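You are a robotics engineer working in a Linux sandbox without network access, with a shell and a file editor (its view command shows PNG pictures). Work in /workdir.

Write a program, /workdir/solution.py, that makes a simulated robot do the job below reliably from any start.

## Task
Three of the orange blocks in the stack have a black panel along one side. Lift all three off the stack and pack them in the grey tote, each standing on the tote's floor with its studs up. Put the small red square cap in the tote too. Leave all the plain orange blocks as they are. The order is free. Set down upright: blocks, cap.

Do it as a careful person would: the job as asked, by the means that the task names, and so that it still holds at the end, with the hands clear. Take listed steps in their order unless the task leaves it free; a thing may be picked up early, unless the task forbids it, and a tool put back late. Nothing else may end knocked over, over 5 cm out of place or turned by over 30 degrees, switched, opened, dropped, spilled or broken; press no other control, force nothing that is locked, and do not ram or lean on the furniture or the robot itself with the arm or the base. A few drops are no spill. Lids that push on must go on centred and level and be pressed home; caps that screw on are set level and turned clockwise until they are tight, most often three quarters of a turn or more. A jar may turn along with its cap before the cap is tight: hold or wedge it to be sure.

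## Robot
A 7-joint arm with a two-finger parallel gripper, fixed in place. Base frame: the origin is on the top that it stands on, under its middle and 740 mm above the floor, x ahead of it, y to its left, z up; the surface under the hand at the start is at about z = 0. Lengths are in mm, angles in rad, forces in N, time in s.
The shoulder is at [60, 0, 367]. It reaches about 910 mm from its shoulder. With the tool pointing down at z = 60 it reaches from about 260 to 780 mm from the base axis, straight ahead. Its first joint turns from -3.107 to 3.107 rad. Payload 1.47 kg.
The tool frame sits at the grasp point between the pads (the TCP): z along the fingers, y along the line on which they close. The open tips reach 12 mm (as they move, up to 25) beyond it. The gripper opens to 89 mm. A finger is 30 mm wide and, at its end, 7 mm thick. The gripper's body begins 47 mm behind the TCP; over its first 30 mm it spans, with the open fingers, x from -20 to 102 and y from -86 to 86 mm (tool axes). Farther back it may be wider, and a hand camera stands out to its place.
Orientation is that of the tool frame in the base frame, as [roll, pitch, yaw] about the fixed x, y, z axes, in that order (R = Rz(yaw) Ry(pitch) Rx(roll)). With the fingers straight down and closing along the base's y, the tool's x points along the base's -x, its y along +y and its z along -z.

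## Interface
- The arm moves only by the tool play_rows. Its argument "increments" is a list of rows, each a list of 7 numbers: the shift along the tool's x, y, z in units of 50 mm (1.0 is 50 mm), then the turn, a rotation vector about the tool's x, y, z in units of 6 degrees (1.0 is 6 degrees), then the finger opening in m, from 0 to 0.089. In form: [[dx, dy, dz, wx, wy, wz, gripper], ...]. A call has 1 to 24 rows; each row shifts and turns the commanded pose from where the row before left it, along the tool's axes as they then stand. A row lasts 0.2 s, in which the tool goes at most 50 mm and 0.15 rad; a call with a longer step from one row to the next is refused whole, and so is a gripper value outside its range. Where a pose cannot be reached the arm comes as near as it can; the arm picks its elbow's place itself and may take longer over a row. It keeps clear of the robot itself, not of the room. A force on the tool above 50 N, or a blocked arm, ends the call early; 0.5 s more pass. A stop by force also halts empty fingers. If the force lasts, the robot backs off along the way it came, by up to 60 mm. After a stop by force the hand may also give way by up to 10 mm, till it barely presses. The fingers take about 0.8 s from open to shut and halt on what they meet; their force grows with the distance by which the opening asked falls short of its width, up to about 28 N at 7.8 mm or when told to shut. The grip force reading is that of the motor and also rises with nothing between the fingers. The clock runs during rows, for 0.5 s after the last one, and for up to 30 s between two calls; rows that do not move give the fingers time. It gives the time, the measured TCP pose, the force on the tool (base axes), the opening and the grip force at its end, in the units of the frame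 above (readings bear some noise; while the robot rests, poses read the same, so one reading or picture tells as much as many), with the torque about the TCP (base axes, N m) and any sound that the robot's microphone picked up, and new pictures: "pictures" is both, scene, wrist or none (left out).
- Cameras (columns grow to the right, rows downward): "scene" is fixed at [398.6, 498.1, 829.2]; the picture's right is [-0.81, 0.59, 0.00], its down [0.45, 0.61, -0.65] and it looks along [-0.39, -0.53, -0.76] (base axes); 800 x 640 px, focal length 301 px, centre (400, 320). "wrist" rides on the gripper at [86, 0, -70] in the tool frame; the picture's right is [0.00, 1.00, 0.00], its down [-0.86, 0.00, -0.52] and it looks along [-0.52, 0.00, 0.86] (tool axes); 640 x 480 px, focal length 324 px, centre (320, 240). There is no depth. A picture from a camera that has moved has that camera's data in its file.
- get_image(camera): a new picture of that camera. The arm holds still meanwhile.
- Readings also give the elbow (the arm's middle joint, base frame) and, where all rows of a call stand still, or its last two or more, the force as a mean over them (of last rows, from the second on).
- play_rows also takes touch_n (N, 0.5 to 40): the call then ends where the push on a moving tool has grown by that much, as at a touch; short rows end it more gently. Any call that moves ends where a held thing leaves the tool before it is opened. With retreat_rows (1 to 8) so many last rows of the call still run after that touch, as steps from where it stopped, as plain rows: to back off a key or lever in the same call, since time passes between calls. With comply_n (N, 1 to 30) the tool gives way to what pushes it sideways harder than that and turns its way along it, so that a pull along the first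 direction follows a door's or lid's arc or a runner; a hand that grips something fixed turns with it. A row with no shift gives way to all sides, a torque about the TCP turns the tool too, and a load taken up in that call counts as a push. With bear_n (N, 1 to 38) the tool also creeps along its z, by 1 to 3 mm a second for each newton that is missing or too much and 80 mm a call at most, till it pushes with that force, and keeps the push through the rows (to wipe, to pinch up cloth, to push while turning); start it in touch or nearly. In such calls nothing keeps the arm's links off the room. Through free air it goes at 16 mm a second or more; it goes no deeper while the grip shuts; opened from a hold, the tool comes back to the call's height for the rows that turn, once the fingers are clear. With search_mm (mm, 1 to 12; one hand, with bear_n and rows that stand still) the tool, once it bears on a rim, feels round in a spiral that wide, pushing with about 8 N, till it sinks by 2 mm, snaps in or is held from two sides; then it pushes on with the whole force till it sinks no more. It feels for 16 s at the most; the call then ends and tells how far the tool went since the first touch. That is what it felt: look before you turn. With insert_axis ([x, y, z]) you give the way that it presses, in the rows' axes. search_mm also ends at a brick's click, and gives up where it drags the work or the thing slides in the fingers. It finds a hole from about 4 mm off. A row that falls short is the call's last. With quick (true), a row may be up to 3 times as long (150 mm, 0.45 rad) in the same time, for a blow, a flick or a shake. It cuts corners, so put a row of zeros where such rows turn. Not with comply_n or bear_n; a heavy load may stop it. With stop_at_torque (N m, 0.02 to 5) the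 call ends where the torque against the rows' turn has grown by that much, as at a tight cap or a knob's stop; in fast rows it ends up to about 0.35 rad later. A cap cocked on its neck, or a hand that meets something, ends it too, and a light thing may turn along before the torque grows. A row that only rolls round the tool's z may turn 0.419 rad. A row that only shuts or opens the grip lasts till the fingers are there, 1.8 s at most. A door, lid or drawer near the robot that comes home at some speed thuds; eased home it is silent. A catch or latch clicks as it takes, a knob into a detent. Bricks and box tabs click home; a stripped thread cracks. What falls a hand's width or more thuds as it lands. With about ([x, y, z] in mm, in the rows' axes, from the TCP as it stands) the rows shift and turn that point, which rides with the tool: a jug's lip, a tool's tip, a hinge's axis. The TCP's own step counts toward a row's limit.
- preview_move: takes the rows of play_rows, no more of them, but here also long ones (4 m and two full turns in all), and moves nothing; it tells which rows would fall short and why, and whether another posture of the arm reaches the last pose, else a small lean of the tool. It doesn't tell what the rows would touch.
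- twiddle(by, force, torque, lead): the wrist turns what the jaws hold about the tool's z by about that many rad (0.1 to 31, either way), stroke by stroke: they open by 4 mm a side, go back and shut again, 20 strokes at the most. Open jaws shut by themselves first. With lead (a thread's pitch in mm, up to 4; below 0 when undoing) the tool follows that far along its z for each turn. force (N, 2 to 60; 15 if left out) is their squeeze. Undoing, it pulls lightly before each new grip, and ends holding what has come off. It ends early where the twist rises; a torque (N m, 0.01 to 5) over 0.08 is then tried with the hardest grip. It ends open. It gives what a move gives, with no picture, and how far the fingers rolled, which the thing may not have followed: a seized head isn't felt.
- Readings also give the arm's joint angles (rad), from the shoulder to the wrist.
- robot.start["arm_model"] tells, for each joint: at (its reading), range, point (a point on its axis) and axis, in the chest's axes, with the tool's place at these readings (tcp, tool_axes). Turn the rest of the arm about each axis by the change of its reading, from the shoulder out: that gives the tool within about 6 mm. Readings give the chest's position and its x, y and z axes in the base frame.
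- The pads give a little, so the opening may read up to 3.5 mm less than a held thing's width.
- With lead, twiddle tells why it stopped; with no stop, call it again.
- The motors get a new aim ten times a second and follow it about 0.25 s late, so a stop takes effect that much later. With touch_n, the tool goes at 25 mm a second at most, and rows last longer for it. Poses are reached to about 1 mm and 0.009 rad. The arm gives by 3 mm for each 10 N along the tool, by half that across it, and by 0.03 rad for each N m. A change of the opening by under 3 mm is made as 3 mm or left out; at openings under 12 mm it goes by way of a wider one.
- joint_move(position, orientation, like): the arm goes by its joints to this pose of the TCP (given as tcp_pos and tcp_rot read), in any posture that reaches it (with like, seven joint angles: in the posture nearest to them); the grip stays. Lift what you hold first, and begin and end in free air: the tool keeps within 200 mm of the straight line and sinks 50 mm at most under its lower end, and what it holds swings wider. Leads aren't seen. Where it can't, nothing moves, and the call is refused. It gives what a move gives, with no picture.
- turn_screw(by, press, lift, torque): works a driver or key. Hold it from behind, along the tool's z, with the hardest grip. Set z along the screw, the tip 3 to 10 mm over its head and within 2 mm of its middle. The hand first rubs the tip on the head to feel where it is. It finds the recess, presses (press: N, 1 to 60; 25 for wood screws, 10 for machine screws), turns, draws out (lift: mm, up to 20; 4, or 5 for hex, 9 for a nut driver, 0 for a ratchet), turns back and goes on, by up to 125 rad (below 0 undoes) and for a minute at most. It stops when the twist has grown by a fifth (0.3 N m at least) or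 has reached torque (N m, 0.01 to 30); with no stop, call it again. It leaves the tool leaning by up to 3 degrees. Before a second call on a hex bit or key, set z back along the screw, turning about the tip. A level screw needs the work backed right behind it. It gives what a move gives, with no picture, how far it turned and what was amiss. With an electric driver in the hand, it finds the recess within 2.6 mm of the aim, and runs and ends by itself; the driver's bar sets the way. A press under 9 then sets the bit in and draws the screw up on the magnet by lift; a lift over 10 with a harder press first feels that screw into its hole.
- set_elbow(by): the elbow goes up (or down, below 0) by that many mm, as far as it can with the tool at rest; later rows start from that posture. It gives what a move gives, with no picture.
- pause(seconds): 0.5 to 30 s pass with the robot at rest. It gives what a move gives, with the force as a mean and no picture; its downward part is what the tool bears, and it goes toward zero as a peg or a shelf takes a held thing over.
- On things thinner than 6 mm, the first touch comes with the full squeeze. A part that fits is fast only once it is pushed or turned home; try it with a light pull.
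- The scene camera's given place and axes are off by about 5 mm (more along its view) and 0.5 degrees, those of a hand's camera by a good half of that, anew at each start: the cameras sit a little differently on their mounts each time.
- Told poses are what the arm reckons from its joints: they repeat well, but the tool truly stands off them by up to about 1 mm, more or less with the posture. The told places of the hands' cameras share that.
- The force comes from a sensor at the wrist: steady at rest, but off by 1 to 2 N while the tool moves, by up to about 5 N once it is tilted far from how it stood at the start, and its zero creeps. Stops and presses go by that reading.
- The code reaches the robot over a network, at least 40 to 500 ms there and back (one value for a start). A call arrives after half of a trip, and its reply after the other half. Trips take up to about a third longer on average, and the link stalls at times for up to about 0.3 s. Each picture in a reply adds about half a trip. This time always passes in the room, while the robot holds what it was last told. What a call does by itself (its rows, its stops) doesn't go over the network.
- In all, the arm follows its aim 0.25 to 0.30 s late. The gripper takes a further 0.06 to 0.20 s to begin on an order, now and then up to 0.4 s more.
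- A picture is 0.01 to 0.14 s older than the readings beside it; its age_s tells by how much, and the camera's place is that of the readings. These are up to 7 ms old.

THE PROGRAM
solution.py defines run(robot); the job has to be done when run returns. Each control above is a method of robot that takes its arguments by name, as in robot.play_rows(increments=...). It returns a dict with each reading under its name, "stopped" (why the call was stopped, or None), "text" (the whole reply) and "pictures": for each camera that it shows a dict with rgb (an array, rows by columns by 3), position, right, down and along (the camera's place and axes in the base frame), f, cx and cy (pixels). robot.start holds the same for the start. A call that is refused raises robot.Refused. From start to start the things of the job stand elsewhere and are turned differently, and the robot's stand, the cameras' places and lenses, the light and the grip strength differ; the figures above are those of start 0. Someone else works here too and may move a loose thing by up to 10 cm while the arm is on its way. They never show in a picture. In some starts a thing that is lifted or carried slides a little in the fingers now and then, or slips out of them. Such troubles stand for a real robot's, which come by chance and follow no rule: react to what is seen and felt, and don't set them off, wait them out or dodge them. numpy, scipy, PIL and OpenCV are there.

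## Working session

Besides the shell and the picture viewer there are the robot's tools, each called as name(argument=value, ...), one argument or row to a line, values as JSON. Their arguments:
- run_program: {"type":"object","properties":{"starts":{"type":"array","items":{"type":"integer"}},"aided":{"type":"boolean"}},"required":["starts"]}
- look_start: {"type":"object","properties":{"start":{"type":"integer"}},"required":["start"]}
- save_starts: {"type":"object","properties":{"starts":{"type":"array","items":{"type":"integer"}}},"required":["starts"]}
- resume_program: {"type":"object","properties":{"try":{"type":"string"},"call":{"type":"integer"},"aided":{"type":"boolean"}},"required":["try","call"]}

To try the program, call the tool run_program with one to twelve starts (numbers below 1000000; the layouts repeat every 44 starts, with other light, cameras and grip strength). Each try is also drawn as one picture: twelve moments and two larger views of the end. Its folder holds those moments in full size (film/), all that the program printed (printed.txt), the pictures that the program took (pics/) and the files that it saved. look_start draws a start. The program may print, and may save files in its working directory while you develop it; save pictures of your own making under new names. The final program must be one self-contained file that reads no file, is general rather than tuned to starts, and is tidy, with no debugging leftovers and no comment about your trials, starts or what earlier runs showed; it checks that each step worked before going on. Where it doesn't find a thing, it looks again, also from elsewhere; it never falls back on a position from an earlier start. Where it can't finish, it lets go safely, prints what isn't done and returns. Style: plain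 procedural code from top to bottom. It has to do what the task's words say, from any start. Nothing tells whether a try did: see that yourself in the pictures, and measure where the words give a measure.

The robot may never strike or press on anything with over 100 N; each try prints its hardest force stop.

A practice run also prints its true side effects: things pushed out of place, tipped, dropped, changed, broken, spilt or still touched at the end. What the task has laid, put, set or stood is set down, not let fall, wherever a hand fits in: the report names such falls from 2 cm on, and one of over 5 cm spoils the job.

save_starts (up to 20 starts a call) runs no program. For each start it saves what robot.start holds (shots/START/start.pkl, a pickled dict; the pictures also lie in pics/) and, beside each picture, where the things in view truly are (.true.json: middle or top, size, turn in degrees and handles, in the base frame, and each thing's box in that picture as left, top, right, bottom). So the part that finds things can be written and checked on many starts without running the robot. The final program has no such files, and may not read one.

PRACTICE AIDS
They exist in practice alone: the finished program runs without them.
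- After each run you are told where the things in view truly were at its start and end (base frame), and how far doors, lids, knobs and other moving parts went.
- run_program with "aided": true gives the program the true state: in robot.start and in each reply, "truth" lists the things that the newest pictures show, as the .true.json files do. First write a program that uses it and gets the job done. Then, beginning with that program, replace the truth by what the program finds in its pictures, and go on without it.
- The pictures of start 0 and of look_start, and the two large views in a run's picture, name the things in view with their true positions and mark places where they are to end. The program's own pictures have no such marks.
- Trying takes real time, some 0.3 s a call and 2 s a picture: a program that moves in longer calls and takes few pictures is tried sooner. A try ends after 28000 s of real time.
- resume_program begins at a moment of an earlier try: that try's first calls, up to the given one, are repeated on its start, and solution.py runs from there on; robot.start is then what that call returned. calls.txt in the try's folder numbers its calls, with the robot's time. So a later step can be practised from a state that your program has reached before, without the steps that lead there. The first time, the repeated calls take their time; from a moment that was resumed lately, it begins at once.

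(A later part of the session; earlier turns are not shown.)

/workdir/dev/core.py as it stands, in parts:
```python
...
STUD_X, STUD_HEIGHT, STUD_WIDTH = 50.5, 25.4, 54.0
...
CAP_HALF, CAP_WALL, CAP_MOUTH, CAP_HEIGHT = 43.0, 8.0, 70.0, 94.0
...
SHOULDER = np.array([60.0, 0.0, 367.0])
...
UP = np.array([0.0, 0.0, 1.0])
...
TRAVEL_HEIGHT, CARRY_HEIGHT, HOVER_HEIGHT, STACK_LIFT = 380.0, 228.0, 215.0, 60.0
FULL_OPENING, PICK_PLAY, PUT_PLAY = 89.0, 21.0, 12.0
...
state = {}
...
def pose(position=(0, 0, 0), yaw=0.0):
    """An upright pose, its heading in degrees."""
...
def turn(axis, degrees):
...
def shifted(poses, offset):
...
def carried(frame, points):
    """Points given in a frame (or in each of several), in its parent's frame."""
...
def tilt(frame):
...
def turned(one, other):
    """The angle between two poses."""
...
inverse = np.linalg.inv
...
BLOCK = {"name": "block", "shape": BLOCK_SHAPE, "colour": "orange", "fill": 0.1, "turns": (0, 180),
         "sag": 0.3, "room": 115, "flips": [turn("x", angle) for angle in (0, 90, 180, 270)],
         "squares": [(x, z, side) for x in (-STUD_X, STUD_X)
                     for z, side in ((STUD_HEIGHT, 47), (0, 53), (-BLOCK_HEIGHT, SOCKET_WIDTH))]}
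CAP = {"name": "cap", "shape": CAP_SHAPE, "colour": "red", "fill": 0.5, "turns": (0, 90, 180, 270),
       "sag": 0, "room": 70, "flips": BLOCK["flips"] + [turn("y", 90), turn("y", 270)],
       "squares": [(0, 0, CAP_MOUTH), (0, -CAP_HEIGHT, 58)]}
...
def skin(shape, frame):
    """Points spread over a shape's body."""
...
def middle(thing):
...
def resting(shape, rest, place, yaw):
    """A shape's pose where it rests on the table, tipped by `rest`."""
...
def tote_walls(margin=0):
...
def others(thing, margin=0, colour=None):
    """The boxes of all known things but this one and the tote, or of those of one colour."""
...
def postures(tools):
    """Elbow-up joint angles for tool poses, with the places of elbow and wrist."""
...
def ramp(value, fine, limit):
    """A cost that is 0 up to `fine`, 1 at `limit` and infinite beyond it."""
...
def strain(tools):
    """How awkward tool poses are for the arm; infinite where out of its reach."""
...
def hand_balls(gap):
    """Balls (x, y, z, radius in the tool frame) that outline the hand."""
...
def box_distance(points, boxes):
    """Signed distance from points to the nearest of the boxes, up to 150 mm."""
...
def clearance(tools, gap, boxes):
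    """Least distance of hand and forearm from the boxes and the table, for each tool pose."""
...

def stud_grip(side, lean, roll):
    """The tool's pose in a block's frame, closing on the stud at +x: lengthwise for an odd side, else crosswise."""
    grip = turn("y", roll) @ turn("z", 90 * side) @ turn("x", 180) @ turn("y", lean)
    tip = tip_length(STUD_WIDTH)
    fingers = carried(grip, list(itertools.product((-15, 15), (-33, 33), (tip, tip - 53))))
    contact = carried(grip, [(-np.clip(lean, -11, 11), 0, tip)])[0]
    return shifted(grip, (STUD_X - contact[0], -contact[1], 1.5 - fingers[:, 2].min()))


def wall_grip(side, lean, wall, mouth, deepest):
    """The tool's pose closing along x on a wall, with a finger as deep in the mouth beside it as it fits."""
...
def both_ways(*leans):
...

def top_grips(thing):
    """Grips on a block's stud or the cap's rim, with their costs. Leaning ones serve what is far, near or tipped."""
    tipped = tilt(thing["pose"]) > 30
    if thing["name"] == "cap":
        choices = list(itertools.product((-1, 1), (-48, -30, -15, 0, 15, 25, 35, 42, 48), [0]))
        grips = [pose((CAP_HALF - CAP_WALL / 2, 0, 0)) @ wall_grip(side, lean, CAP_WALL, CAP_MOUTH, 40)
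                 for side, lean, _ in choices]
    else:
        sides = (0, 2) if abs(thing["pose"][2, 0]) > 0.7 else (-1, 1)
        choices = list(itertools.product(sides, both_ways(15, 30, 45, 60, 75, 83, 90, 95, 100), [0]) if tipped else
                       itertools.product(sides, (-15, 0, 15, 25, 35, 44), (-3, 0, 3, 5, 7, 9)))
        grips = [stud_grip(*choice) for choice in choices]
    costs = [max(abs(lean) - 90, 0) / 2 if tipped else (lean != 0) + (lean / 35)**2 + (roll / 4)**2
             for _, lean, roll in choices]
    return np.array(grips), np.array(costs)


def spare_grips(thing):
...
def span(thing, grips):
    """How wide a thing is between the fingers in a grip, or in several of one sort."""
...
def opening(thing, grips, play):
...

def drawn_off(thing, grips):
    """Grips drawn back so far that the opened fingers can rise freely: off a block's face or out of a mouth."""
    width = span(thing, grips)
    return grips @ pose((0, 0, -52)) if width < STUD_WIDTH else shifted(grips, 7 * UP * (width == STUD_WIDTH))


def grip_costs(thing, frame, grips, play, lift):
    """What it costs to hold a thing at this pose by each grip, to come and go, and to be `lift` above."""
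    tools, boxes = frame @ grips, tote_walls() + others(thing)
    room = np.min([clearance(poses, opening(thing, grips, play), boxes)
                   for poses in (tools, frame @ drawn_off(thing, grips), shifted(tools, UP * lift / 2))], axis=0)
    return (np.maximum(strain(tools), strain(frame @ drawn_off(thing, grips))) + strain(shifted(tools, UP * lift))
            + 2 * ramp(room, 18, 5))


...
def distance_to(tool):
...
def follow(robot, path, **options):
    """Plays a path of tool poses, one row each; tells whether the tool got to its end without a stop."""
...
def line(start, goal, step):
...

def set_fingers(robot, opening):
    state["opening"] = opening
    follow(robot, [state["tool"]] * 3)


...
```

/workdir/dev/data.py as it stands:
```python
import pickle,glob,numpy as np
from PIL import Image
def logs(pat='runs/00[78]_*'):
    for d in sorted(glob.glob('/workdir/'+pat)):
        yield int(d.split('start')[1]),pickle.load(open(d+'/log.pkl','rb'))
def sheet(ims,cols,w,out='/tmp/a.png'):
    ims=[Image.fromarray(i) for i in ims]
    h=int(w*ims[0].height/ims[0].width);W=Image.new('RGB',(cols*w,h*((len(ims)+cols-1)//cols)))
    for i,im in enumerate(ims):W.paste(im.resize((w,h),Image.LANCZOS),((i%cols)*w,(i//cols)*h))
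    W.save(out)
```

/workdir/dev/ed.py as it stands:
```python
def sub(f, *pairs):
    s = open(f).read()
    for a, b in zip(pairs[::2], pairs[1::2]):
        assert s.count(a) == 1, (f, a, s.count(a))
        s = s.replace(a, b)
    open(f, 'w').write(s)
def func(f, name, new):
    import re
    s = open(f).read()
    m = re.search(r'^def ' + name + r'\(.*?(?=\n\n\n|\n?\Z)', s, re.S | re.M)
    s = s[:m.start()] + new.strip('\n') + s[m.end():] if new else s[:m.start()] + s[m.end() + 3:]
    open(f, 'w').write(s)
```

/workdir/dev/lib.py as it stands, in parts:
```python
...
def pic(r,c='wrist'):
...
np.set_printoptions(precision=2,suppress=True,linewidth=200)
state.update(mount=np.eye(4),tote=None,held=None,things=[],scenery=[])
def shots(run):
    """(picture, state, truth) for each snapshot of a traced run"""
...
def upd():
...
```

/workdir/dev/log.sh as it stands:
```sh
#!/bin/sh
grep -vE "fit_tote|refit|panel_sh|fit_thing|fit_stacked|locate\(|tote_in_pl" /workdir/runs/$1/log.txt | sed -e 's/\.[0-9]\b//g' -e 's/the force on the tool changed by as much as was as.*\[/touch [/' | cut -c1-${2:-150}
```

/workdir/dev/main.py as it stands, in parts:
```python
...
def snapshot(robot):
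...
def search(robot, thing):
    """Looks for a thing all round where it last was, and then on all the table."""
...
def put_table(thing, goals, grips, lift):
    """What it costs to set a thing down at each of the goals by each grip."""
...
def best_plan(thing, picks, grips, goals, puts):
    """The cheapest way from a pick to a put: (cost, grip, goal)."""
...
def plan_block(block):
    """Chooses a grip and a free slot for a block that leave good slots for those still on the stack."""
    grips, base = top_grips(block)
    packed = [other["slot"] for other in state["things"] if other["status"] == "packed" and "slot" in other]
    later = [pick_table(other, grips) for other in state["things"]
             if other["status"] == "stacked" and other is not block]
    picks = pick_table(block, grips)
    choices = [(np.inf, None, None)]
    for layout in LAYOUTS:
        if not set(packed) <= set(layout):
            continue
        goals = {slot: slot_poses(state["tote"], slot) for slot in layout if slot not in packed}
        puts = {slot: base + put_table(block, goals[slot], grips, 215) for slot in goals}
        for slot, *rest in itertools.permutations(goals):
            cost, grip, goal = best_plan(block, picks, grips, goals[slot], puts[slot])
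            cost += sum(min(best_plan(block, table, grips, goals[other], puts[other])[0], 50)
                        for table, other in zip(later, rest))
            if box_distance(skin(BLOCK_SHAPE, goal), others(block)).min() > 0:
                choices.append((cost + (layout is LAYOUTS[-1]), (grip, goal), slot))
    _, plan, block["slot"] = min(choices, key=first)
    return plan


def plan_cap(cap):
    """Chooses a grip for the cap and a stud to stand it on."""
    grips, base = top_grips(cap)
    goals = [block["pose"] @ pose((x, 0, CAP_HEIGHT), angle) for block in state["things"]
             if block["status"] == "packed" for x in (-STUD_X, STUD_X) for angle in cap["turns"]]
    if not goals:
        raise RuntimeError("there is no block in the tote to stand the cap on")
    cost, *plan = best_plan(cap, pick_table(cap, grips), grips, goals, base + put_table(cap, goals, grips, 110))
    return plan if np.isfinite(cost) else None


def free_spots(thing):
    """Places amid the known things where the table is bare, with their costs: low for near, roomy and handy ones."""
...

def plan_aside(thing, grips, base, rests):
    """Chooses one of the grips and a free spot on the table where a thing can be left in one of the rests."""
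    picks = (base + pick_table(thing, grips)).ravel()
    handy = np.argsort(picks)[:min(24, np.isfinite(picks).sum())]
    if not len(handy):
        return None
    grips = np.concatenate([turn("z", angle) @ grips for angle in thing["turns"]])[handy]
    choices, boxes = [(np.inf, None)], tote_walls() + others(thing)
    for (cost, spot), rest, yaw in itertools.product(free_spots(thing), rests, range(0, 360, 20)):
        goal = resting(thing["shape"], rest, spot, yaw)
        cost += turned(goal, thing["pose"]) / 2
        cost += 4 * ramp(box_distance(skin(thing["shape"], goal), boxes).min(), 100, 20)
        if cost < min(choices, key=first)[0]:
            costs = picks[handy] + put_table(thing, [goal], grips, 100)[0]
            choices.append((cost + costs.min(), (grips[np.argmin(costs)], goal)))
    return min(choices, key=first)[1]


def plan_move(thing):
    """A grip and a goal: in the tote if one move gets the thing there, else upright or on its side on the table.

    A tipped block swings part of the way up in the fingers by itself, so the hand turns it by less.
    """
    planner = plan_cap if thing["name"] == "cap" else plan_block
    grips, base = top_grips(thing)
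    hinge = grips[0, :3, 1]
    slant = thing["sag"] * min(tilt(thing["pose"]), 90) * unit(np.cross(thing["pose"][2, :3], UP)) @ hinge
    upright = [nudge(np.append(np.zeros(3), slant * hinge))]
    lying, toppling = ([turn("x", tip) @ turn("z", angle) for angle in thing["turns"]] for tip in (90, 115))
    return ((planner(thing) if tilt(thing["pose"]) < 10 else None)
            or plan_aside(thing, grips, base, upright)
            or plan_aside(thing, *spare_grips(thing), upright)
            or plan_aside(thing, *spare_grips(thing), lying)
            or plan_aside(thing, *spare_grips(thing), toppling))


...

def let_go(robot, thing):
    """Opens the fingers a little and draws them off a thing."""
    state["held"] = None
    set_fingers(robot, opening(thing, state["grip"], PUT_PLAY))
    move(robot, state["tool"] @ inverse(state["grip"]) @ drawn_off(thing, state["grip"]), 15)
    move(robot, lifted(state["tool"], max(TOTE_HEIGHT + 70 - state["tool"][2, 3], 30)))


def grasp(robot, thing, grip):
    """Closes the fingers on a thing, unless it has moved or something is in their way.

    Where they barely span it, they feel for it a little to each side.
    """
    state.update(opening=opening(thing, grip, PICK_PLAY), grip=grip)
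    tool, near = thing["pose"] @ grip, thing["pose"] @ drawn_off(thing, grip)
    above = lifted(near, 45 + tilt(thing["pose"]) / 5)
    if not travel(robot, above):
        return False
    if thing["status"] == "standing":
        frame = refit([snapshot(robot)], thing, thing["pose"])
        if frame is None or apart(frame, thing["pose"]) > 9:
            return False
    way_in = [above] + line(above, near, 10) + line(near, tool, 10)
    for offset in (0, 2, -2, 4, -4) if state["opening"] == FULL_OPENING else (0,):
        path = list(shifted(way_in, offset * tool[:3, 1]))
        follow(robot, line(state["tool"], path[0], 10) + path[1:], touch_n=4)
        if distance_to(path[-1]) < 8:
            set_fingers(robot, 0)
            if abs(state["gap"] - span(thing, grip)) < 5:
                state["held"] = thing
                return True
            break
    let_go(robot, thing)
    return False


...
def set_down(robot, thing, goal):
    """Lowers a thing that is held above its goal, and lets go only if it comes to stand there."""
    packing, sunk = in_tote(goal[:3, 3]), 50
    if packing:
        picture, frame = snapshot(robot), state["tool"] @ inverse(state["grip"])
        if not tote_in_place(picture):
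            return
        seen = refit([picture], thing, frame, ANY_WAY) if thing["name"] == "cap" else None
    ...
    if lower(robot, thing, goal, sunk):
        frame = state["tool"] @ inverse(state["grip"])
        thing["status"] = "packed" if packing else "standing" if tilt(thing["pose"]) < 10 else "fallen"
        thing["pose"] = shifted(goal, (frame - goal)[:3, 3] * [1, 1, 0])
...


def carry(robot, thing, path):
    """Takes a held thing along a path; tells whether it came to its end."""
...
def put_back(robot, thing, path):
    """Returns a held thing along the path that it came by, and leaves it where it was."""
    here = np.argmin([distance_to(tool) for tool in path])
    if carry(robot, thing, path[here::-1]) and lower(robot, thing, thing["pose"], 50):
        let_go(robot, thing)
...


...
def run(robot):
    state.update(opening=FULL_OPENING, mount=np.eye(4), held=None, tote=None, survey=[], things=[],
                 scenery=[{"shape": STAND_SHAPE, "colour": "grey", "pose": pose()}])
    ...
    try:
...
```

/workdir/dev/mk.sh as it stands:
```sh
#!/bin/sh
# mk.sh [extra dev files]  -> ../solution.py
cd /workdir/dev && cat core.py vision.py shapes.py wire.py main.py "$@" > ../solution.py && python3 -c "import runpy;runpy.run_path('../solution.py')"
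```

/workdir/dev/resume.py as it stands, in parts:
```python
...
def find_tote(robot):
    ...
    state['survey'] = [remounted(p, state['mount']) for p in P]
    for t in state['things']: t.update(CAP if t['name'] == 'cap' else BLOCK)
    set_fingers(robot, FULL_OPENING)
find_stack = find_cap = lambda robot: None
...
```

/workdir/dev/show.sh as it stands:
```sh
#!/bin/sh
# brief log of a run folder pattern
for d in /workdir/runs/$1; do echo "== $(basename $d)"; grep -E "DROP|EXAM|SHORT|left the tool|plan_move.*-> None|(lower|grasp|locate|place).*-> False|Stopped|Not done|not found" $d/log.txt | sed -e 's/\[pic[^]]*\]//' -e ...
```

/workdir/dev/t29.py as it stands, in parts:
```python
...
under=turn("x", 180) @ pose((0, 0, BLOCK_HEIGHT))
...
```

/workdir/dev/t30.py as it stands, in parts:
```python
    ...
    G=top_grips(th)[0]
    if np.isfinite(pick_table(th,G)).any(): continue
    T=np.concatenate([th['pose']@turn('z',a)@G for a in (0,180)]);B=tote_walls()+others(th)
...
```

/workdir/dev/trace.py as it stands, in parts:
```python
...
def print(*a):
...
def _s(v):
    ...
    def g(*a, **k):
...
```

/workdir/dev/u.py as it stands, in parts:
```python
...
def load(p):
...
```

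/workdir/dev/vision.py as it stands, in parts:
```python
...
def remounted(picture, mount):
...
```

```bash
cd /workdir/dev; ./show.sh '034*'
```

```text
== 034_start59
   DROP block <628 385 329 h41 t0> 0
   EXAM block got [594 398  50] 90 true ([593, 399, 51], 90)
113 c51 plan_move(block:fallen<556 398 50 h91 t90>) -> None
   EXAM block got [594 398  51] 90 true ([593, 399, 51], 90)
146 c67 plan_move(block:fallen<556 398 51 h90 t90>) -> None
   EXAM block got [594 399  49] 89 true ([593, 399, 51], 90)
178 c83 plan_move(block:fallen<556 398 50 h90 t89>) -> None
   DROP cap <321 425 314 h108 t0> 0
   EXAM cap got [356.  442 166] 89 true ([355, 442, 165], 90)
   SHORT 180 <339 473 202 h58 t127> goal <341 471 197 h58 t127>
   SHORT 183 <340 471 240 h59 t127> goal <338 475 250 h59 t127>
470 c183 grasp( cap:fallen<358 489 166 h-1 t89> <-28 0 -19 h-0 t135>) -> False
   EXAM cap got [368 437 165] 89 true ([367, 439, 165], 89)
   SHORT 236 <349 522 249 h49 t114> goal <330 547 263 h49 t114>
620 c237 grasp( cap:fallen<371 484 166 h-5 t89> <39 1 -8 h90 t132>) -> False
   EXAM cap got [368 438 166] 89 true ([367, 438, 165], 89)
   SHORT 273 <387 446 199 h93 t146> goal <385 444 193 h93 t145>
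   STOP 274 [387, 447, 232] 27 LEFT
   SHORT 274 <387 447 232 h93 t146> goal <384 444 312 h93 t145>
   SHORT 276 <369 423 373 h93 t145> goal <370 422 380 h93 t146>
   EXAM cap got [352 430 165] 89 true ([352, 431, 165], 89)
   SHORT 327 <365 509 236 h61 t130> goal <351 537 260 h61 t130>
880 c328 grasp( cap:fallen<355 477 166 h-1 t89> <1 -39 -8 h-0 t132>) -> False
   EXAM cap got [353 432 165] 89 true ([352, 433, 165], 89)
== 034_start60
   STOP 28 [655, -335, 357] 0 LEFT
   SHORT 28 <655 -335 357 h87 t165> goal <655 -334 356 h87 t165>
   DROP block <514 102 321 h-43 t0> 0
   EXAM block got None False true ([495, -122, 51], 90)
   EXAM block got [ 493 -122   50] 90 true ([495, -122, 51], 90)
   EXAM block got [ 175 -525   63] 0 true ([176, -526, 64], 0)
   DROP block <367 171 319 h16 t0> 0
   EXAM block got [327 214  54] 90 true ([328, 216, 55], 90)
356 c162 plan_move(block:fallen<298 238 54 h50 t90>) -> None
   EXAM block got [327 214  53] 91 true ([328, 216, 55], 90)
388 c179 plan_move(block:fallen<298 238 53 h50 t91>) -> None
   EXAM block got [327 214  54] 90 true ([328, 216, 55], 90)
423 c197 plan_move(block:fallen<298 238 54 h50 t90>) -> None
   STOP 242 [191, -522, 151] 0 LEFT
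544 c242 lower( block:standing<140 -521 101 h0 t0> <140 -520 101 h0 t0> 50) -> False
   EXAM block got [ 139 -520   63] 0 true ([140, -521, 63], 0)
   STOP 303 [90, -518, 254] 0 LEFT
   SHORT 303 <90 -518 254 h-89 t180> goal <89 -518 353 h-89 t180>
   EXAM block got [ 140 -525   63] 0 true ([141, -526, 64], 0)
   STOP 383 [189, -529, 215] 0 LEFT
   SHORT 383 <189 -529 215 h-89 t180> goal <189 -529 353 h-89 t180>
   EXAM block got [ 158 -533   63] 0 true ([159, -534, 64], 0)
   DROP cap <318 -44 321 h-177 t0> 0
   EXAM cap got [ 241 -236   44. ] 90 true ([241, -236, 43], 90)
== 034_start61
   DROP block <154 537 424 h176 t0> 0
   EXAM block got [197 566 243] 0 true ([197, 568, 244], 0)
== 034_start62
   DROP block <586 28 324 h101 t0> 0
   EXAM block got [575 117  63] 0 true ([574, 118, 64], 0)
   DROP cap <732 237 321 h165 t0> 0
   EXAM cap got [692 156  44. ] 90 true ([691, 156, 43], 90)
399 c155 grasp( cap:fallen<674 112 44 h157 t90> <-39 1 -8 h-90 t132>) -> False
   EXAM cap got [692 157.   43. ] 89 true ([692, 156, 43], 90)
506 c193 grasp( cap:fallen<675 113 43 h-145 t89> <1 39 -8 h180 t132>) -> False
   EXAM cap got [693 156  44] 89 true ([693, 155, 43], 90)
613 c231 grasp( cap:fallen<677 112 45 h159 t89> <-39 1 -8 h-90 t132>) -> False
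   EXAM cap got [694 157  43] 90 true ([694, 155, 43], 90)
721 c269 grasp( cap:fallen<678 112 43 h-26 t90> <1 39 -8 h180 t132>) -> False
   EXAM cap got [694 156  44] 90 true ([694, 155, 43], 90)
827 c307 grasp( cap:fallen<678 112 44 h160 t90> <-39 1 -8 h-90 t132>) -> False
   EXAM cap got [694 156  43] 90 true ([694, 155, 43], 90)
932 c345 grasp( cap:fallen<679 112 43 h160 t90> <-39 1 -8 h-90 t132>) -> False
   EXAM cap got [695 156  43] 90 true ([695, 155, 43], 90)
1041 c383 grasp( cap:fallen<680 111 43 h19 t90> <1 39 -8 h180 t132>) -> False
   EXAM cap got [695 155  43] 90 true ([695, 155, 43], 90)
1147 c421 grasp( cap:fallen<680 111 43 h161 t90> <-39 1 -8 h-90 t132>) -> False
   EXAM cap got [695 156  43] 90 true ([695, 155, 43], 90)
1250 c459 grasp( cap:fallen<680 112 43 h161 t90> <-39 1 -8 h-90 t132>) -> False
   EXAM cap got [695 156  43] 90 true ([695, 155, 43], 90)
1357 c497 grasp( cap:fallen<681 111 44 h162 t90> <-39 1 -8 h-90 t132>) -> False
   EXAM cap got [696.  155  43] 90 true ([695, 155, 43], 90)
== 034_start63
   DROP block <820 -84 325 h16 t0> 0
   EXAM block got [ 784 -137   62] 0 true ([784, -137, 64], 0)
   DROP block <634 74 324 h18 t0> 0
   EXAM block got [605   3  63] 0 true ([605, 4, 64], 0)
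   DROP cap <320 -197 321 h160 t0> 0
   EXAM cap got [ 228 -205   43] 90 true ([228, -205, 43], 90)
530 c175 grasp( cap:fallen<183 -190 43 h72 t90> <-39 1 -8 h90 t132>) -> False
   EXAM cap got [ 228.  -204   42] 90 true ([228, -205, 43], 90)
650 c209 grasp( cap:fallen<183 -190 42 h30 t90> <1 39 -8 h0 t132>) -> False
   EXAM cap got [ 227 -205   43] 90 true ([228, -205, 43], 90)
771 c243 grasp( cap:fallen<183 -190 44 h72 t90> <-39 1 -8 h90 t132>) -> False
   EXAM cap got [ 228 -204   44] 90 true ([228, -205, 43], 90)
884 c277 grasp( cap:fallen<183 -190 44 h30 t90> <1 39 -8 h0 t132>) -> False
   EXAM cap got [ 227 -204   44. ] 90 true ([228, -205, 43], 90)
1002 c311 grasp( cap:fallen<183 -190 44 h129 t90> <1 39 -11 h0 t138>) -> False
   EXAM cap got [ 228 -204   43] 91 true ([228, -205, 43], 90)
1122 c345 grasp( cap:fallen<183 -190 43 h-26 t91> <1 39 -8 h0 t132>) -> False
   EXAM cap got [ 228 -204   43] 89 true ([228, -205, 43], 90)
1242 c379 grasp( cap:fallen<183 -190 44 h134 t89> <1 39 -11 h0 t138>) -> False
   EXAM cap got [ 228.  -205   43] 90 true ([228, -205, 43], 90)
1364 c413 grasp( cap:fallen<183 -190 43 h79 t90> <1 39 -8 h0 t132>) -> False
   EXAM cap got [ 228 -205   44] 90 true ([228, -205, 43], 90)
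1484 c447 grasp( cap:fallen<183 -190 44 h108 t90> <1 39 -11 h0 t138>) -> False
   EXAM cap got [ 227 -205.    43] 89 true ([228, -205, 43], 90)
== 034_start64
   DROP block <372 305 323 h-163 t0> 0
   EXAM block got [387 357  62] 0 true ([390, 358, 64], 0)
   DROP cap <593 329 316 h140 t0> 0
   EXAM cap got [642 450  44] 90 true ([645, 451, 43], 90)
   EXAM cap got [728 211  45] 91 true ([731, 212, 43], 90)
   EXAM cap got [728 210  44] 90 true ([731, 211, 43], 90)
   EXAM cap got [729 211  44] 90 true ([732, 211, 43], 90)
   EXAM cap got [729 211.   45. ] 90 true ([732, 211, 43], 90)
   EXAM cap got [729 211  44] 89 true ([731, 212, 43], 90)
   EXAM cap got [728 211.   43] 90 true ([731, 211, 43], 90)
   EXAM cap got [728 212  44] 90 true ([731, 213, 43], 90)
   EXAM cap got [729 211  44] 90 true ([731, 212, 43], 90)
   EXAM cap got [729 211  44] 90 true ([731, 211, 43], 90)
   EXAM cap got [728 211  43] 90 true ([731, 211, 43], 90)
Not done: the cap is not standing in the tote.
== 034_start65
   DROP block <553 78 323 h-59 t1> 0
   EXAM block got [594  76  63. ] 0 true ([595, 76, 64], 0)
   DROP block <504 -180 329 h-1 t0> 0
   EXAM block got [463 -47  62] 138 true ([463, -49, 62], 137)
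286 c108 grasp( block:fallen<474 -70 34 h25 t138> <50 22 19 h90 t85>) -> False
   EXAM block got [463 -46  62] 138 true ([463, -49, 62], 137)
349 c136 grasp( block:fallen<474 -69 33 h25 t138> <50 22 19 h90 t85>) -> False
   EXAM block got [464 -47  63] 138 true ([463, -49, 62], 137)
415 c164 grasp( block:fallen<475 -70 35 h26 t138> <50 22 19 h90 t85>) -> False
   EXAM block got [463 -47  62] 138 true ([463, -49, 62], 137)
483 c192 grasp( block:fallen<474 -70 34 h25 t138> <50 22 19 h90 t85>) -> False
   EXAM block got [464 -46  63] 138 true ([463, -49, 62], 137)
551 c220 grasp( block:fallen<475 -69 34 h26 t138> <50 22 19 h90 t85>) -> False
   EXAM block got [464 -47.   63] 137 true ([463, -49, 62], 137)
619 c248 grasp( block:fallen<476 -70 35 h25 t137> <50 22 19 h90 t85>) -> False
   EXAM block got [464 -46  63] 137 true ([463, -49, 62], 137)
686 c276 grasp( block:fallen<475 -69 35 h25 t137> <50 22 19 h90 t85>) -> False
   EXAM block got [463 -47  63] 137 true ([463, -49, 62], 137)
753 c304 grasp( block:fallen<475 -70 35 h25 t137> <50 22 19 h90 t85>) -> False
   EXAM block got [463 -47  63. ] 138 true ([463, -49, 62], 137)
819 c332 grasp( block:fallen<474 -70 34 h26 t138> <50 22 19 h90 t85>) -> False
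   EXAM block got [463 -47  62] 139 true ([463, -49, 62], 137)
886 c360 grasp( block:fallen<474 -69 34 h25 t139> <50 22 19 h90 t85>) -> False
   EXAM block got [464 -47  61] 139 true ([463, -49, 62], 137)
== 034_start66
   DROP block <327 405 322 h127 t0> 0
   EXAM block got [388 333  62] 0 true ([388, 333, 64], 0)
```

```bash
cd /workdir/dev; ./log.sh 034_start62 170 | awk '/DROP cap/{f=1} f' | head -9; ./log.sh 034_start64 170 | awk '/DROP cap/{f=1} f' | head -22; grep -m2 -E "fit_thing.*cap:fallen" ../runs/034_start62/log.txt | cut -c1-200;  grep -m2 -E "fit_thing.*cap:fallen" ../runs/034_start63/log.txt | cut -c1-200; grep -m4 -E "fit_thing.*cap:fallen" ../runs/034_start64/log.txt | cut -c1-200
```

```text
   DROP cap <732 237 321 h165 t0> 0
   EXAM cap [692 157  50. ] got [692 156  44. ] 90 true ([691, 156, 43], 90)
371 c148 plan_move(cap:fallen<674 112 44 h157 t90>) -> [<-39 1 -8 h-90 t132> <540 120 94 h160 t0>] gap 88 [0.5s]
   STOP 152 [699, 73, 96] 28 [1, -0, 0] stopped in row 8: touch []
399 c155 grasp( cap:fallen<674 112 44 h157 t90> <-39 1 -8 h-90 t132>) -> False gap 19 [0.0s]
   EXAM cap [692 156  50. ] got [692 157.   43. ] 89 true ([692, 156, 43], 90)
477 c186 plan_move(cap:fallen<675 113 43 h-145 t89>) -> [<1 39 -8 h180 t132> <510 140 94 h-120 t0>] gap 88 [0.6s]
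   STOP 190 [702, 73, 96] 29 [1, -0, 0] stopped in row 8: touch []
506 c193 grasp( cap:fallen<675 113 43 h-145 t89> <1 39 -8 h180 t132>) -> False gap 19 [0.0s]
   DROP cap <593 329 316 h140 t0> 0
   EXAM cap [593 329 200. ] got [642 450  44] 90 true ([645, 451, 43], 90)
368 c151 plan_move(cap:fallen<648 496 44 h-21 t90>) -> [<-28 0 -54 h180 t75> <760 246 43 h-21 t90>] gap 88 [5.5s]
   SHUT 156 86
399 c156 grasp( cap:fallen<648 496 44 h-21 t90> <-28 0 -54 h180 t75>) -> True gap 86 [0.0s]
   STOP 159 [725, 205, 73] 86 [-0, -0, -0] stopped in row 5: touch []
412 c159 lower( cap:fallen<648 496 44 h-21 t90> <760 246 43 h-21 t90> 50) -> True gap 86 [0.0s]
   EXAM cap [730 180  50. ] got [728 211  45] 91 true ([731, 212, 43], 90)
499 c193 plan_move(cap:fallen<759 247 44 h-85 t91>) -> [<-28 0 -54 h180 t75> <760 246 43 h-21 t90>] gap 88 [4.3s]
   SHUT 198 86
531 c198 grasp( cap:fallen<759 247 44 h-85 t91> <-28 0 -54 h180 t75>) -> True gap 86 [0.0s]
   STOP 201 [725, 203, 76] 86 [-0, -0, 0] stopped in row 5: touch []
542 c201 lower( cap:fallen<759 247 44 h-85 t91> <760 246 43 h-21 t90> 50) -> True gap 86 [0.0s]
   EXAM cap [730 179  50. ] got [728 210  44] 90 true ([731, 211, 43], 90)
626 c235 plan_move(cap:fallen<759 246 44 h-64 t90>) -> [<-28 0 -54 h180 t75> <760 246 43 h-21 t90>] gap 88 [4.1s]
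   SHUT 240 86
659 c240 grasp( cap:fallen<759 246 44 h-64 t90> <-28 0 -54 h180 t75>) -> True gap 86 [0.0s]
   STOP 243 [726, 204, 74] 86 [-0, -0, 1] stopped in row 5: touch []
670 c243 lower( cap:fallen<759 246 44 h-64 t90> <760 246 43 h-21 t90> 50) -> True gap 86 [0.0s]
   EXAM cap [721 180  50. ] got [729 211  44] 90 true ([732, 211, 43], 90)
752 c277 plan_move(cap:fallen<759 247 44 h140 t90>) -> [<0 19 -47 h-90 t90> <760 246 43 h140 t90>] gap 88 [1.8s]
   SHUT 282 86
343 c140 fit_thing([pic31 pic32 pic33 pic34] cap:fallen<732.1 237.6 321.3 h165.6 t0> [692.1 157.6  50. ]) -> [6.07 <673.8 113.3 45.6 h-88.6 t89>] gap 88.9 [3.4s]
371 c148 fit_thing(list6 cap:fallen<732.1 237.6 321.3 h165.6 t0> [673.8 113.3  45.6]) -> [7.46 <674.1 112.9 44.4 h157.5 t90>] gap 88.9 [4.7s]
466 c164 fit_thing([pic38 pic39 pic40 pic41] cap:fallen<320.2 -197.6 321.6 h160.0 t0> [ 230.4 -207.7   50. ]) -> [6.39 <183.6 -190.4 43.3 h71.8 t90>] gap 88.3 [4.1s]
505 c172 fit_thing(list6 cap:fallen<320.2 -197.6 321.6 h160.0 t0> [ 183.6 -190.4   43.3]) -> [7.99 <183.6 -190.6 43.8 h72.0 t90>] gap 88.3 [7.7s]
336 c144 fit_thing([pic37 pic38 pic39 pic40] cap:fallen<593.3 329.1 316.0 h140.5 t0> [593.3 329.1 200. ]) -> [6.17 <648.9 496.9 44.8 h-4.0 t90>] gap 88.9 [4.4s]
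368 c151 fit_thing(list6 cap:fallen<593.3 329.1 316.0 h140.5 t0> [648.9 496.9  44.8]) -> [8.02 <648.8 496.7 44.1 h-21.9 t90>] gap 88.9 [5.2s]
470 c185 fit_thing([pic46 pic47 pic48 pic49] cap:fallen<760.9 246.8 43.0 h-21.6 t90> [730.7 180.8  50. ]) -> [7.39 <759.2 247.1 43.7 h139.9 t91>] gap 88.9 [5.5s]
499 c193 fit_thing(list6 cap:fallen<760.9 246.8 43.0 h-21.6 t90> [759.2 247.1  43.7]) -> [8.58 <759.2 247.2 44.6 h-85.2 t91>] gap 88.9 [6.6s]
```

```bash
cd /workdir/dev; ./log.sh 034_start65 170 | awk '/DROP/{f++} f>1' | head -7; ./log.sh 034_start59 170 | awk '/DROP cap/{f=1} f' | head -12; cat > t32.py <<'E'
exec(open("lib.py").read())
import sys,re
ims=[]
for a in sys.argv[1:]:
    name,call,*ks=a.split(':');g=shots(name)
    l=[l for l in open(f'/workdir/runs/{name}/log.txt') if f' c{call} fit_thing' in l][0]
    i=int(re.search(r'pic(\d+)',l)[1])
    for k in ks or (0,2): ims.append(g(i+int(k))['rgb'])
sheet(ims,2 if len(ims)<5 else 3,400)
E
grep -m1 "fit_thing.*t13[78]" ../runs/034_start65/log.txt | cut -c1-30; python3 t32.py 034_start59:51 034_start60:162 034_start65:$(grep -m1 "fit_thing.*t13[78]" ../runs/034_start65/log.txt | sed 's/^[0-9]* c\([0-9]*\).*/\1/')
```

```text
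   DROP block <504 -180 329 h-1 t0> 0
   EXAM block [384 -30  50. ] got [463 -47  62] 138 true ([463, -49, 62], 137)
256 c101 plan_move(block:fallen<474 -70 34 h25 t138>) -> [<50 22 19 h90 t85> <620 -63 113 h-0 t27>] gap 88 [1.0s]
   STOP 105 [535, -79, 99] 74 [-0, -3, -0] stopped in row 3: touch []
286 c108 grasp( block:fallen<474 -70 34 h25 t138> <50 22 19 h90 t85>) -> False gap 66 [0.0s]
   EXAM block [489  20  50. ] got [463 -46  62] 138 true ([463, -49, 62], 137)
321 c129 plan_move(block:fallen<474 -69 33 h25 t138>) -> [<50 22 19 h90 t85> <620 -63 113 h-0 t27>] gap 88 [1.0s]
   DROP cap <321 425 314 h108 t0> 0
   EXAM cap [361 445 100. ] got [356.  442 166] 89 true ([355, 442, 165], 90)
431 c175 plan_move(cap:fallen<358 489 166 h-1 t89>) -> [<-28 0 -19 h-0 t135> <470 -170 94 h60 t0>] gap 88 [1.7s]
   STOP 179 [341, 471, 197] 89 [1, -0, 1] stopped in row 9: touch []
   SHORT 180 <339 473 202 h58 t127> goal <341 471 197 h58 t127> [ 1.29   1.025  0.019  0.988 -0    1.862  0.082]
   SHUT 180 80
   SHORT 183 <340 471 240 h59 t127> goal <338 475 250 h59 t127> [ 1.293  0.969  0.016  0.981 -0.606  1.913  0.042]
470 c183 grasp( cap:fallen<358 489 166 h-1 t89> <-28 0 -19 h-0 t135>) -> False gap 88 [0.1s]
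   EXAM cap [366.  432 150. ] got [368 437 165] 89 true ([367, 439, 165], 89)
583 c230 plan_move(cap:fallen<371 484 166 h-5 t89>) -> [<39 1 -8 h90 t132> <10 370 94 h80 t0>] gap 88 [1.2s]
   STOP 234 [361, 511, 243] 29 [0, -0, 1] stopped in row 7: touch []
   SHORT 236 <349 522 249 h49 t114> goal <330 547 263 h49 t114> [ 1.508  1.351 -0.436  0.478 -0.546  2.004  0.101]
256 c101 fit_thing([pic24 pic2
```

View /tmp/a.png

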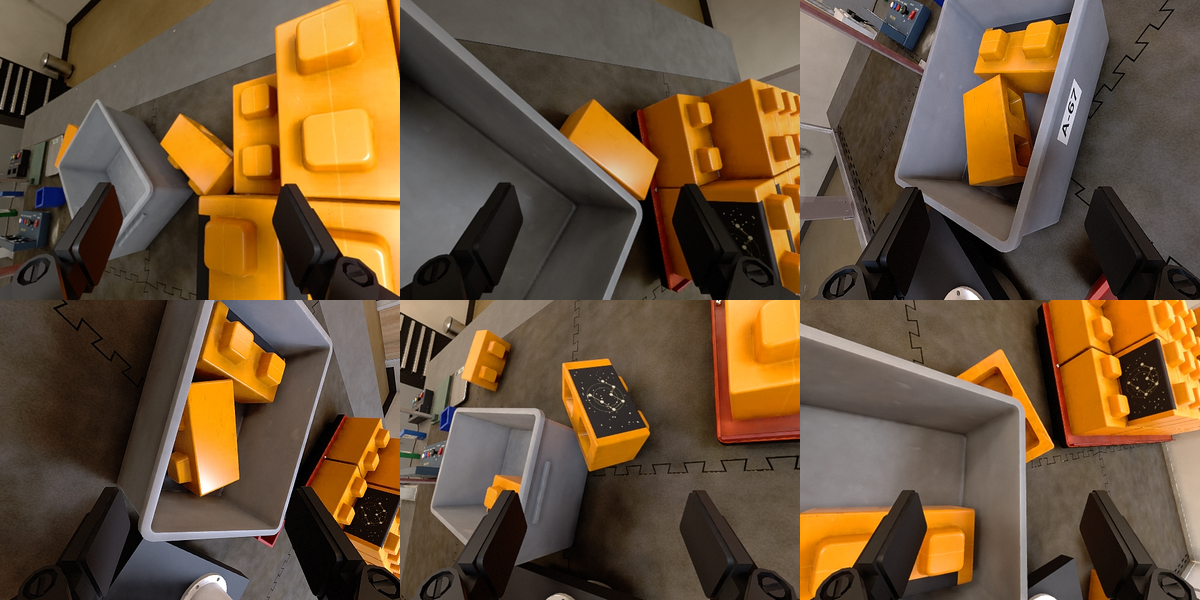

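```bash
cd /workdir/dev; cat > t33.py <<'E'
exec(open("lib.py").read())
import sys,re,warnings
warnings.simplefilter('ignore')
def at(name,call):
    g=shots(name);S=[g(i) for i in range(5)];R=pickle.load(open(f'/workdir/runs/{name}/shots.pkl','rb'))
    g([i for i,(_,s) in enumerate(R) if s['calls']>call][0]);upd();state['survey']=[remounted(p,state['mount']) for p in S]
    for t in state['things']: t['misses']=[]
    return [t for t in state['things'] if t['status']=='fallen']
if __name__=='__main__':
  for a in sys.argv[1:]:
    name,call=a.split(':');th=at(name,int(call))[0];B=tote_walls()+others(th);print(name,th['pose'][:3,3])
    for fam in (top_grips,spare_grips):
        G=fam(th)[0];G=np.concatenate([turn('z',a)@G for a in th['turns']]);T=th['pose']@G;N=th['pose']@drawn_off(th,G);gap=opening(th,G,PICK_PLAY)
        r=clearance(T,gap,B);r2=clearance(N,gap,B);s=strain(T);j,_,w=postures(T)
        for i in np.argsort(-np.minimum(r,15)+np.minimum(s,20))[:4]:
            b=hand_balls(gap);p=carried(T[i],b[:,:3]);k=np.argmin(box_distance(p,B)-b[:,3]);x=int(np.argmin([box_distance(p[k:k+1],[x])[0] for x in B]))
            print(' ',fam.__name__,round(tilt(G[i])),'room',r[i].round(),r2[i].round(),b[k].round(),'tote' if x<4 else np.round(B[x][1]),'strain',s[i].round(1),j[i,4:],np.linalg.norm(w[i]-SHOULDER).round())
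E
python3 t33.py 034_start59:51 034_start60:162; grep -m1 "plan_move.*None" ../runs/034_start65/log.txt
```

```text
034_start59 [556.49 398.02  50.76]
  top_grips 85 room 0.0 -3.0 [ 90.   0. -79.  19.] tote strain 0.2 [ 0.08  0.79 -2.61] 534.0
  top_grips 80 room 0.0 -1.0 [ 90.   0. -79.  19.] tote strain 0.3 [ 0.13  0.91 -2.65] 550.0
  top_grips 85 room -1.0 -3.0 [-43.   0. -88.  17.] tote strain 0.0 [0.08 0.79 0.53] 534.0
  top_grips 80 room -1.0 -8.0 [11. 42. 12.  5.] tote strain 0.1 [ 0.14  1.09 -2.51] 609.0
  spare_grips 65 room 15.0 7.0 [  0. -45. -22.  13.] [138.  87.  30.] strain inf [ 0.21  1.62 -2.68] 748.0
  spare_grips 72 room 16.0 14.0 [  0. -45. -22.  13.] [138.  87.  30.] strain inf [ 0.16  1.51 -2.66] 722.0
  spare_grips 65 room 15.0 7.0 [  0. -45. -22.  13.] [138.  87.  30.] strain inf [ 0.21  1.62 -2.68] 748.0
  spare_grips 72 room 16.0 14.0 [  0. -45. -22.  13.] [138.  87.  30.] strain inf [ 0.16  1.51 -2.66] 722.0
034_start60 [298.05 238.71  54.51]
  top_grips 80 room -2.0 -8.0 [  60.    0. -102.   10.] tote strain 0.4 [ 0.46  0.38 -2.05] 325.0
  top_grips 85 room -7.0 -8.0 [  60.    0. -102.   10.] tote strain 0.6 [ 0.24  0.33 -1.84] 320.0
  top_grips 90 room -8.0 -12.0 [  60.    0. -102.   10.] tote strain 0.7 [-0.03  0.31 -1.58] 317.0
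  top_grips 80 room -8.0 -15.0 [-43.   0. -88.  17.] tote strain 0.4 [0.46 0.38 1.09] 325.0
  spare_grips 72 room 4.0 7.0 [  0.  73. -53.   7.] [102.  51.  51.] strain 0.1 [ 0.54  0.53 -2.55] 340.0
  spare_grips 72 room 4.0 7.0 [  0.  73. -53.   7.] [102.  51.  51.] strain 0.1 [ 0.54  0.53 -2.55] 340.0
  spare_grips 65 room 2.0 -7.0 [  0.  73. -53.   7.] [102.  51.  51.] strain 0.2 [ 0.6   0.66 -2.65] 358.0
  spare_grips 65 room 2.0 -7.0 [  0.  73. -53.   7.] [102.  51.  51.] strain 0.2 [ 0.6   0.66 -2.65] 358.0
1072 c435 plan_move(block:fallen<342.0 159.8 55.9 h80.3 t89>) -> None gap 88.8 [0.1s]
```

```bash
cd /workdir/dev; cat > /tmp/e.py <<'E'
import sys; sys.path.insert(0,'/workdir/dev')
from ed import *
sub('core.py','def stud_grip(side, lean, roll):','def stud_grip(side, lean, roll, skew):',
'turn("z", 90 * side) @ turn("x", 180) @ turn("y", lean)\n    tip','turn("z", 90 * side + skew) @ turn("x", 180) @ turn("y", lean)\n    tip',
'+ 2 * ramp(room, 18, 5))','+ 2 * ramp(room, 18, 5 if tilt(frame) < 30 else 1))')
func('core.py','top_grips','''
def top_grips(thing):
    """Grips on a block's stud or the cap's rim, with their costs. Leaning ones serve what is far, near or tipped."""
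    tipped = tilt(thing["pose"]) > 30
    if thing["name"] == "cap":
        choices = list(itertools.product((-1, 1), (-48, -30, -15, 0, 15, 25, 35, 42, 48), [0], [0]))
        grips = [pose((CAP_HALF - CAP_WALL / 2, 0, 0)) @ wall_grip(side, lean, CAP_WALL, CAP_MOUTH, 40)
                 for side, lean, *_ in choices]
    else:
        angles = ((both_ways(15, 30, 45, 60, 75, 83, 90, 95, 100), both_ways(6), both_ways(8, 16)) if tipped else
                  ((-15, 0, 15, 25, 35, 44), (-3, 0, 3, 5, 7, 9), [0]))
        choices = list(itertools.product((0, 2) if abs(thing["pose"][2, 0]) > 0.7 else (-1, 1), *angles))
        grips = [stud_grip(*choice) for choice in choices]
    _, lean, roll, skew = np.abs(choices).T
    costs = np.maximum(lean - 90, 0) / 2 if tipped else (lean > 0) + (lean / 35)**2
    return np.array(grips), costs + (roll / 4)**2 + (skew / 6)**2
''')
func('core.py','drawn_off','''
def drawn_off(thing, grips):
    """Grips drawn back so far that the opened fingers can rise freely: off a face, out of a mouth or from under."""
    on_stud = span(thing, grips) == STUD_WIDTH
    back = 0 if on_stud and tilt(thing["pose"]) < 95 else 68
    return shifted(grips @ pose((0, 0, -back)), 7 * UP * on_stud)
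''')
func('main.py','pick_table','''
def pick_table(thing, frame, grips):
    """What it costs to take a thing at a pose by each grip, on each of its like sides.

    A grip like one that has missed costs more, and is ruled out after a second miss.
    """
    rows = []
    for side in (frame @ turn("z", angle) for angle in thing["turns"]):
        tools = side @ grips
        misses = sum((np.linalg.norm((tools - tool)[:, :3, 3], axis=1) < 20) & (tools[:, :3, 2] @ tool[:3, 2] > 0.97)
                     for tool in state["misses"])
        rows.append(grip_costs(thing, side, grips, PICK_PLAY, 36) + 3 * ramp(misses, 0, 1)
                    + np.minimum(strain(shifted(tools, UP * STACK_LIFT)), 4))
    return np.array(rows)
''')
func('main.py','plan_aside','''
def plan_aside(thing, grips, base, rests):
    """Chooses one of the grips, and a free spot where a thing left in one of the rests is easy to take by its top."""
    picks = (base + pick_table(thing, thing["pose"], grips)).ravel()
    handy = np.argsort(picks)[:min(24, np.isfinite(picks).sum())]
    if not len(handy):
        return None
    grips = np.concatenate([turn("z", angle) @ grips for angle in thing["turns"]])[handy]
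    next_grips, next_base = top_grips({**thing, "pose": rests[0]})
    choices, boxes = [(np.inf, None)], tote_walls() + others(thing)
    for (cost, spot), rest, yaw in itertools.product(free_spots(thing), rests, range(0, 360, 20)):
        goal = resting(thing["shape"], rest, spot, yaw)
        room = box_distance(skin(thing["shape"], goal), boxes).min()
        costs = picks[handy] + cost + turned(goal, thing["pose"]) / 2 + 4 * ramp(room, 100, 20)
        if costs.min() < min(choices, key=first)[0]:
            costs += put_table(thing, [goal], grips, 100)[0]
        if costs.min() < min(choices, key=first)[0]:
            costs += min(pick_table(thing, goal, next_grips[next_base < 1.5]).min(), 30)
            choices.append((costs.min(), (grips[np.argmin(costs)], goal)))
    return min(choices, key=first)[1]
''')
sub('main.py','pick_table(other, grips)','pick_table(other, other["pose"], grips)','pick_table(block, grips)','pick_table(block, block["pose"], grips)',
'''    cost, *plan = best_plan(cap, pick_table(cap, grips), grips, goals, base + put_table(cap, goals, grips, 110))
''','''    picks, puts = pick_table(cap, cap["pose"], grips), put_table(cap, goals, grips, 110)
    cost, *plan = best_plan(cap, picks, grips, goals, base + puts)
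''',
'''            break
    let_go(robot, thing)
''','''            break
    state["misses"].append(tool)
    let_go(robot, thing)
''','survey=[], things=[],','survey=[], things=[], misses=[],',
'if abs(state["gap"] - span(thing, grip)) < 5:','if -5 < state["gap"] - span(thing, grip) < 12:')
sub('lib.py','things=[],scenery=[])','things=[],scenery=[],misses=[])')
E
python3 /tmp/e.py; sed -i "s/pick_table(th,/pick_table(th,th['pose'],/g" t29.py t30.py; time python3 t29.py; cat > t34.py <<'E'
__name__='x';exec(open("t33.py").read());import time
for a in sys.argv[1:]:
    name,call=a.split(':')
    for th in at(name,int(call)):
        t=time.time();p=plan_move(th);print(name,th['name'],middle(th),p and (p[0][:3,3],p[0][:3,1],round(tilt(p[0])),p[1][:3,3],p[1][:3,2]),round(time.time()-t,1))
E
python3 t34.py 034_start59:51 034_start60:162 034_start65:435 034_start64:151
```

```text
[(('table', 'none'), 11), (('table', 'top'), 189), (('table', 'web55'), 2), (('table', 'web65'), 1), (('table', 'web72'), 2), (('table', 'web78'), 2), (('tote', 'none'), 4), (('tote', 'top'), 42), (('tote', 'web45'), 2), (('tote', 'web65'), 4), (('tote', 'web72'), 1), (('tote', 'web78'), 1)]
[456, 456, 570, 660, 697, 720, 756, 808, 820, 823, 832]
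034_start59 block [607.28 398.91  50.68] (array([-56.8 , -21.96,  19.15]), array([-0.96,  0.28,  0.  ]), 85, array([ 360.04, -171.52,  113.54]), array([-0.39, -0.23,  0.89])) 0.9
034_start60 block [337.11 206.23  54.95] (array([-44.44, -21.12,  16.5 ]), array([-0.96, -0.28,  0.  ]), 90, array([620.  , -16.94, 113.54]), array([-0.  ,  0.45,  0.89])) 0.6
034_start65 block [392.08 151.3   55.42] None 0.3
034_start65 block [460.56 -39.66  71.28] (array([50.5 , 21.97, 16.5 ]), array([ 1., -0.,  0.]), 90, array([620.  , -63.06, 113.54]), array([ 0.  , -0.45,  0.89])) 1.0
034_start64 cap [730.7  210.79  43.  ] (array([-19.,   0., -47.]), array([-0., -1.,  0.]), 90, array([699.79, 246.  ,  43.  ]), array([-0.64,  0.77,  0.  ])) 3.8
real	1m22.764s
user	1m22.818s
sys	0m0.072s
```

```bash
cd /workdir/dev; cat > /tmp/e.py <<'E'
import sys; sys.path.insert(0,'/workdir/dev')
from ed import *
sub('core.py','''def set_fingers(''','''def way_back(path):
    """A path in reverse, from where the tool is nearest to it."""
    here = np.argmin([distance_to(tool) for tool in path])
    return line(state["tool"], path[here], 25) + path[:here][::-1]


def set_fingers(''')
sub('main.py','''    state["misses"].append(tool)
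    let_go(robot, thing)
''','''    state["misses"].append(tool)
    set_fingers(robot, opening(thing, grip, PICK_PLAY))
    follow(robot, way_back(path))
''','''    here = np.argmin([distance_to(tool) for tool in path])
    if carry(robot, thing, path[here::-1]) and''','''    if carry(robot, thing, way_back(path)) and''',
'''    planner = plan_cap if thing["name"] == "cap" else plan_block
''','''    if tilt(thing["pose"]) < 10:
        plan = plan_cap(thing) if thing["name"] == "cap" else plan_block(thing)
        if plan is not None or thing["status"] == "aside":
            return plan
''','''    return ((planner(thing) if tilt(thing["pose"]) < 10 else None)
            or plan_aside(thing, grips''','''    return (plan_aside(thing, grips''',
'else "standing" if tilt','else "aside" if tilt','if thing["status"] == "standing":','if thing["status"] in ("standing", "aside"):')
sub('resume.py',"    for t in state['things']: t.update(CAP if t['name'] == 'cap' else BLOCK)\n","    for t in state['things']: t.update(CAP if t['name'] == 'cap' else BLOCK, tries=0, missed=False)\n")
E
python3 /tmp/e.py; cat > rs.sh <<'E'
#!/bin/sh
# rs.sh RUN CALL : build for resume, stop at the first packed thing
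cat > cfg.py <<X
RESUME = '$1', $2
_t = transfer
def transfer(robot, thing, *a):
    _t(robot, thing, *a)
    if thing['status'] == 'packed' or thing['tries'] >= 5: raise RuntimeError('dev end')
_sd = set_down
def set_down(robot, thing, goal):
    snapshot(robot); c = (state['tool'] @ inverse(state['grip']) @ pose((0, 0, -38 if thing['name'] == 'block' else -47)))
    t = min(state['truth'], key=lambda t: np.linalg.norm(t.get('centre', 0) - c[:3, 3]))
    print('   HELD', _s(c), t['centre'], t['tilt'], t['yaw'], state['gap']); _sd(robot, thing, goal)
X
./mk.sh trace.py resume.py cfg.py
E
chmod +x rs.sh; ./rs.sh 034_start59 51
```

```text
(no output)
```

resume_program(
  try="034_start59",
  call=51,
  aided=true,
)

```text
start 59: the program ran to its end; ended at 297 s after 67 calls; force stops 0; side effects: none; picture: runs/035_start59/film.png
truly, at the start (base frame, mm): star block middle [735.0, 264.0, 222.0], turned 132.0 degrees; crate top [370.0, 569.0, 4.0], turned -92.0 degrees; star block middle [584.0, 127.0, 222.0], turned 132.0 degrees; star block middle [653.0, 50.0, 222.0], turned 132.0 degrees; cap marker middle [293.0, 60.0, 47.0], turned -156.0 degrees; block middle [584.0, 127.0, 121.0], turned 132.0 degrees; block middle [653.0, 50.0, 121.0], turned 132.0 degrees; block middle [735.0, 265.0, 121.0], turned 132.0 degrees; block middle [805.0, 188.0, 222.0], turned 132.0 degrees
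truly, at the end (base frame, mm): star block middle [434.0, 629.0, 68.0], turned 177.0 degrees; crate top [369.0, 570.0, 4.0], turned -93.0 degrees; star block middle [583.0, 126.0, 222.0], turned 133.0 degrees; star block middle [653.0, 50.0, 222.0], turned 132.0 degrees; cap marker middle [293.0, 60.0, 47.0], turned -156.0 degrees; grey tote middle [369.0, 570.0, 90.0], turned -93.0 degrees
```

```bash
cd /workdir/dev; ./log.sh 035_start59 | head -30; ./rs.sh 034_start60 162
```

```text
   EXAM block [609 415  50. ] got [594 398  50] 90 true ([593, 399, 51], 90)
141 c18 plan_move(block:fallen<556 398 50 h90 t90>) -> [<-56 -22 19 h74 t85> <360 -171 113 h120 t27>] gap 88 [0.9s]
   SHUT 22 59
168 c22 grasp( block:fallen<556 398 50 h90 t90> <-56 -22 19 h74 t85>) -> True gap 59 [0.0s]
   HELD <373 -162 159 h119 t27> [362, -165, 163] 17 -155 56
   STOP 27 [398, -214, 144] 56 [-0, 1, -1] stopped in row 5: touch []
187 c27 lower( block:fallen<556 398 50 h90 t90> <360 -171 113 h120 t27> 50) -> True gap 56 [0.0s]
   EXAM block [ 400 -189   50. ] got [ 377.  -165.    62] 0 true ([375, -165, 64], 0)
231 c51 plan_move(block:fallen<377 -165 100 h110 t0>) -> [<-51 0 25 h90 t177> <435 627 105 h86 t0>] gap 88 [0.5s]
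   SHUT 56 53
256 c56 grasp( block:fallen<377 -165 100 h110 t0> <-51 0 25 h90 t177>) -> True gap 53 [0.0s]
   HELD <435 627 279 h86 t0> [434, 629, 275] 1 177 51
   STOP 64 [432, 576, 137] 51 [0, -0, -1] stopped in row 12: touch []
290 c64 lower( block:fallen<377 -165 100 h110 t0> <435 627 105 h86 t0> 15) -> True gap 51 [0.0s]
Stopped: dev end
Not done: 2 of the panelled blocks not standing in the tote.
Not done: the cap is not standing in the tote.
END ['block:stacked<653 49 260 h41 t0> x0', 'block:stacked<585 126 260 h41 t0> x0', 'block:packed<435 627 105 h86 t0> x2', 'cap:standing<295 59 94 h23
```

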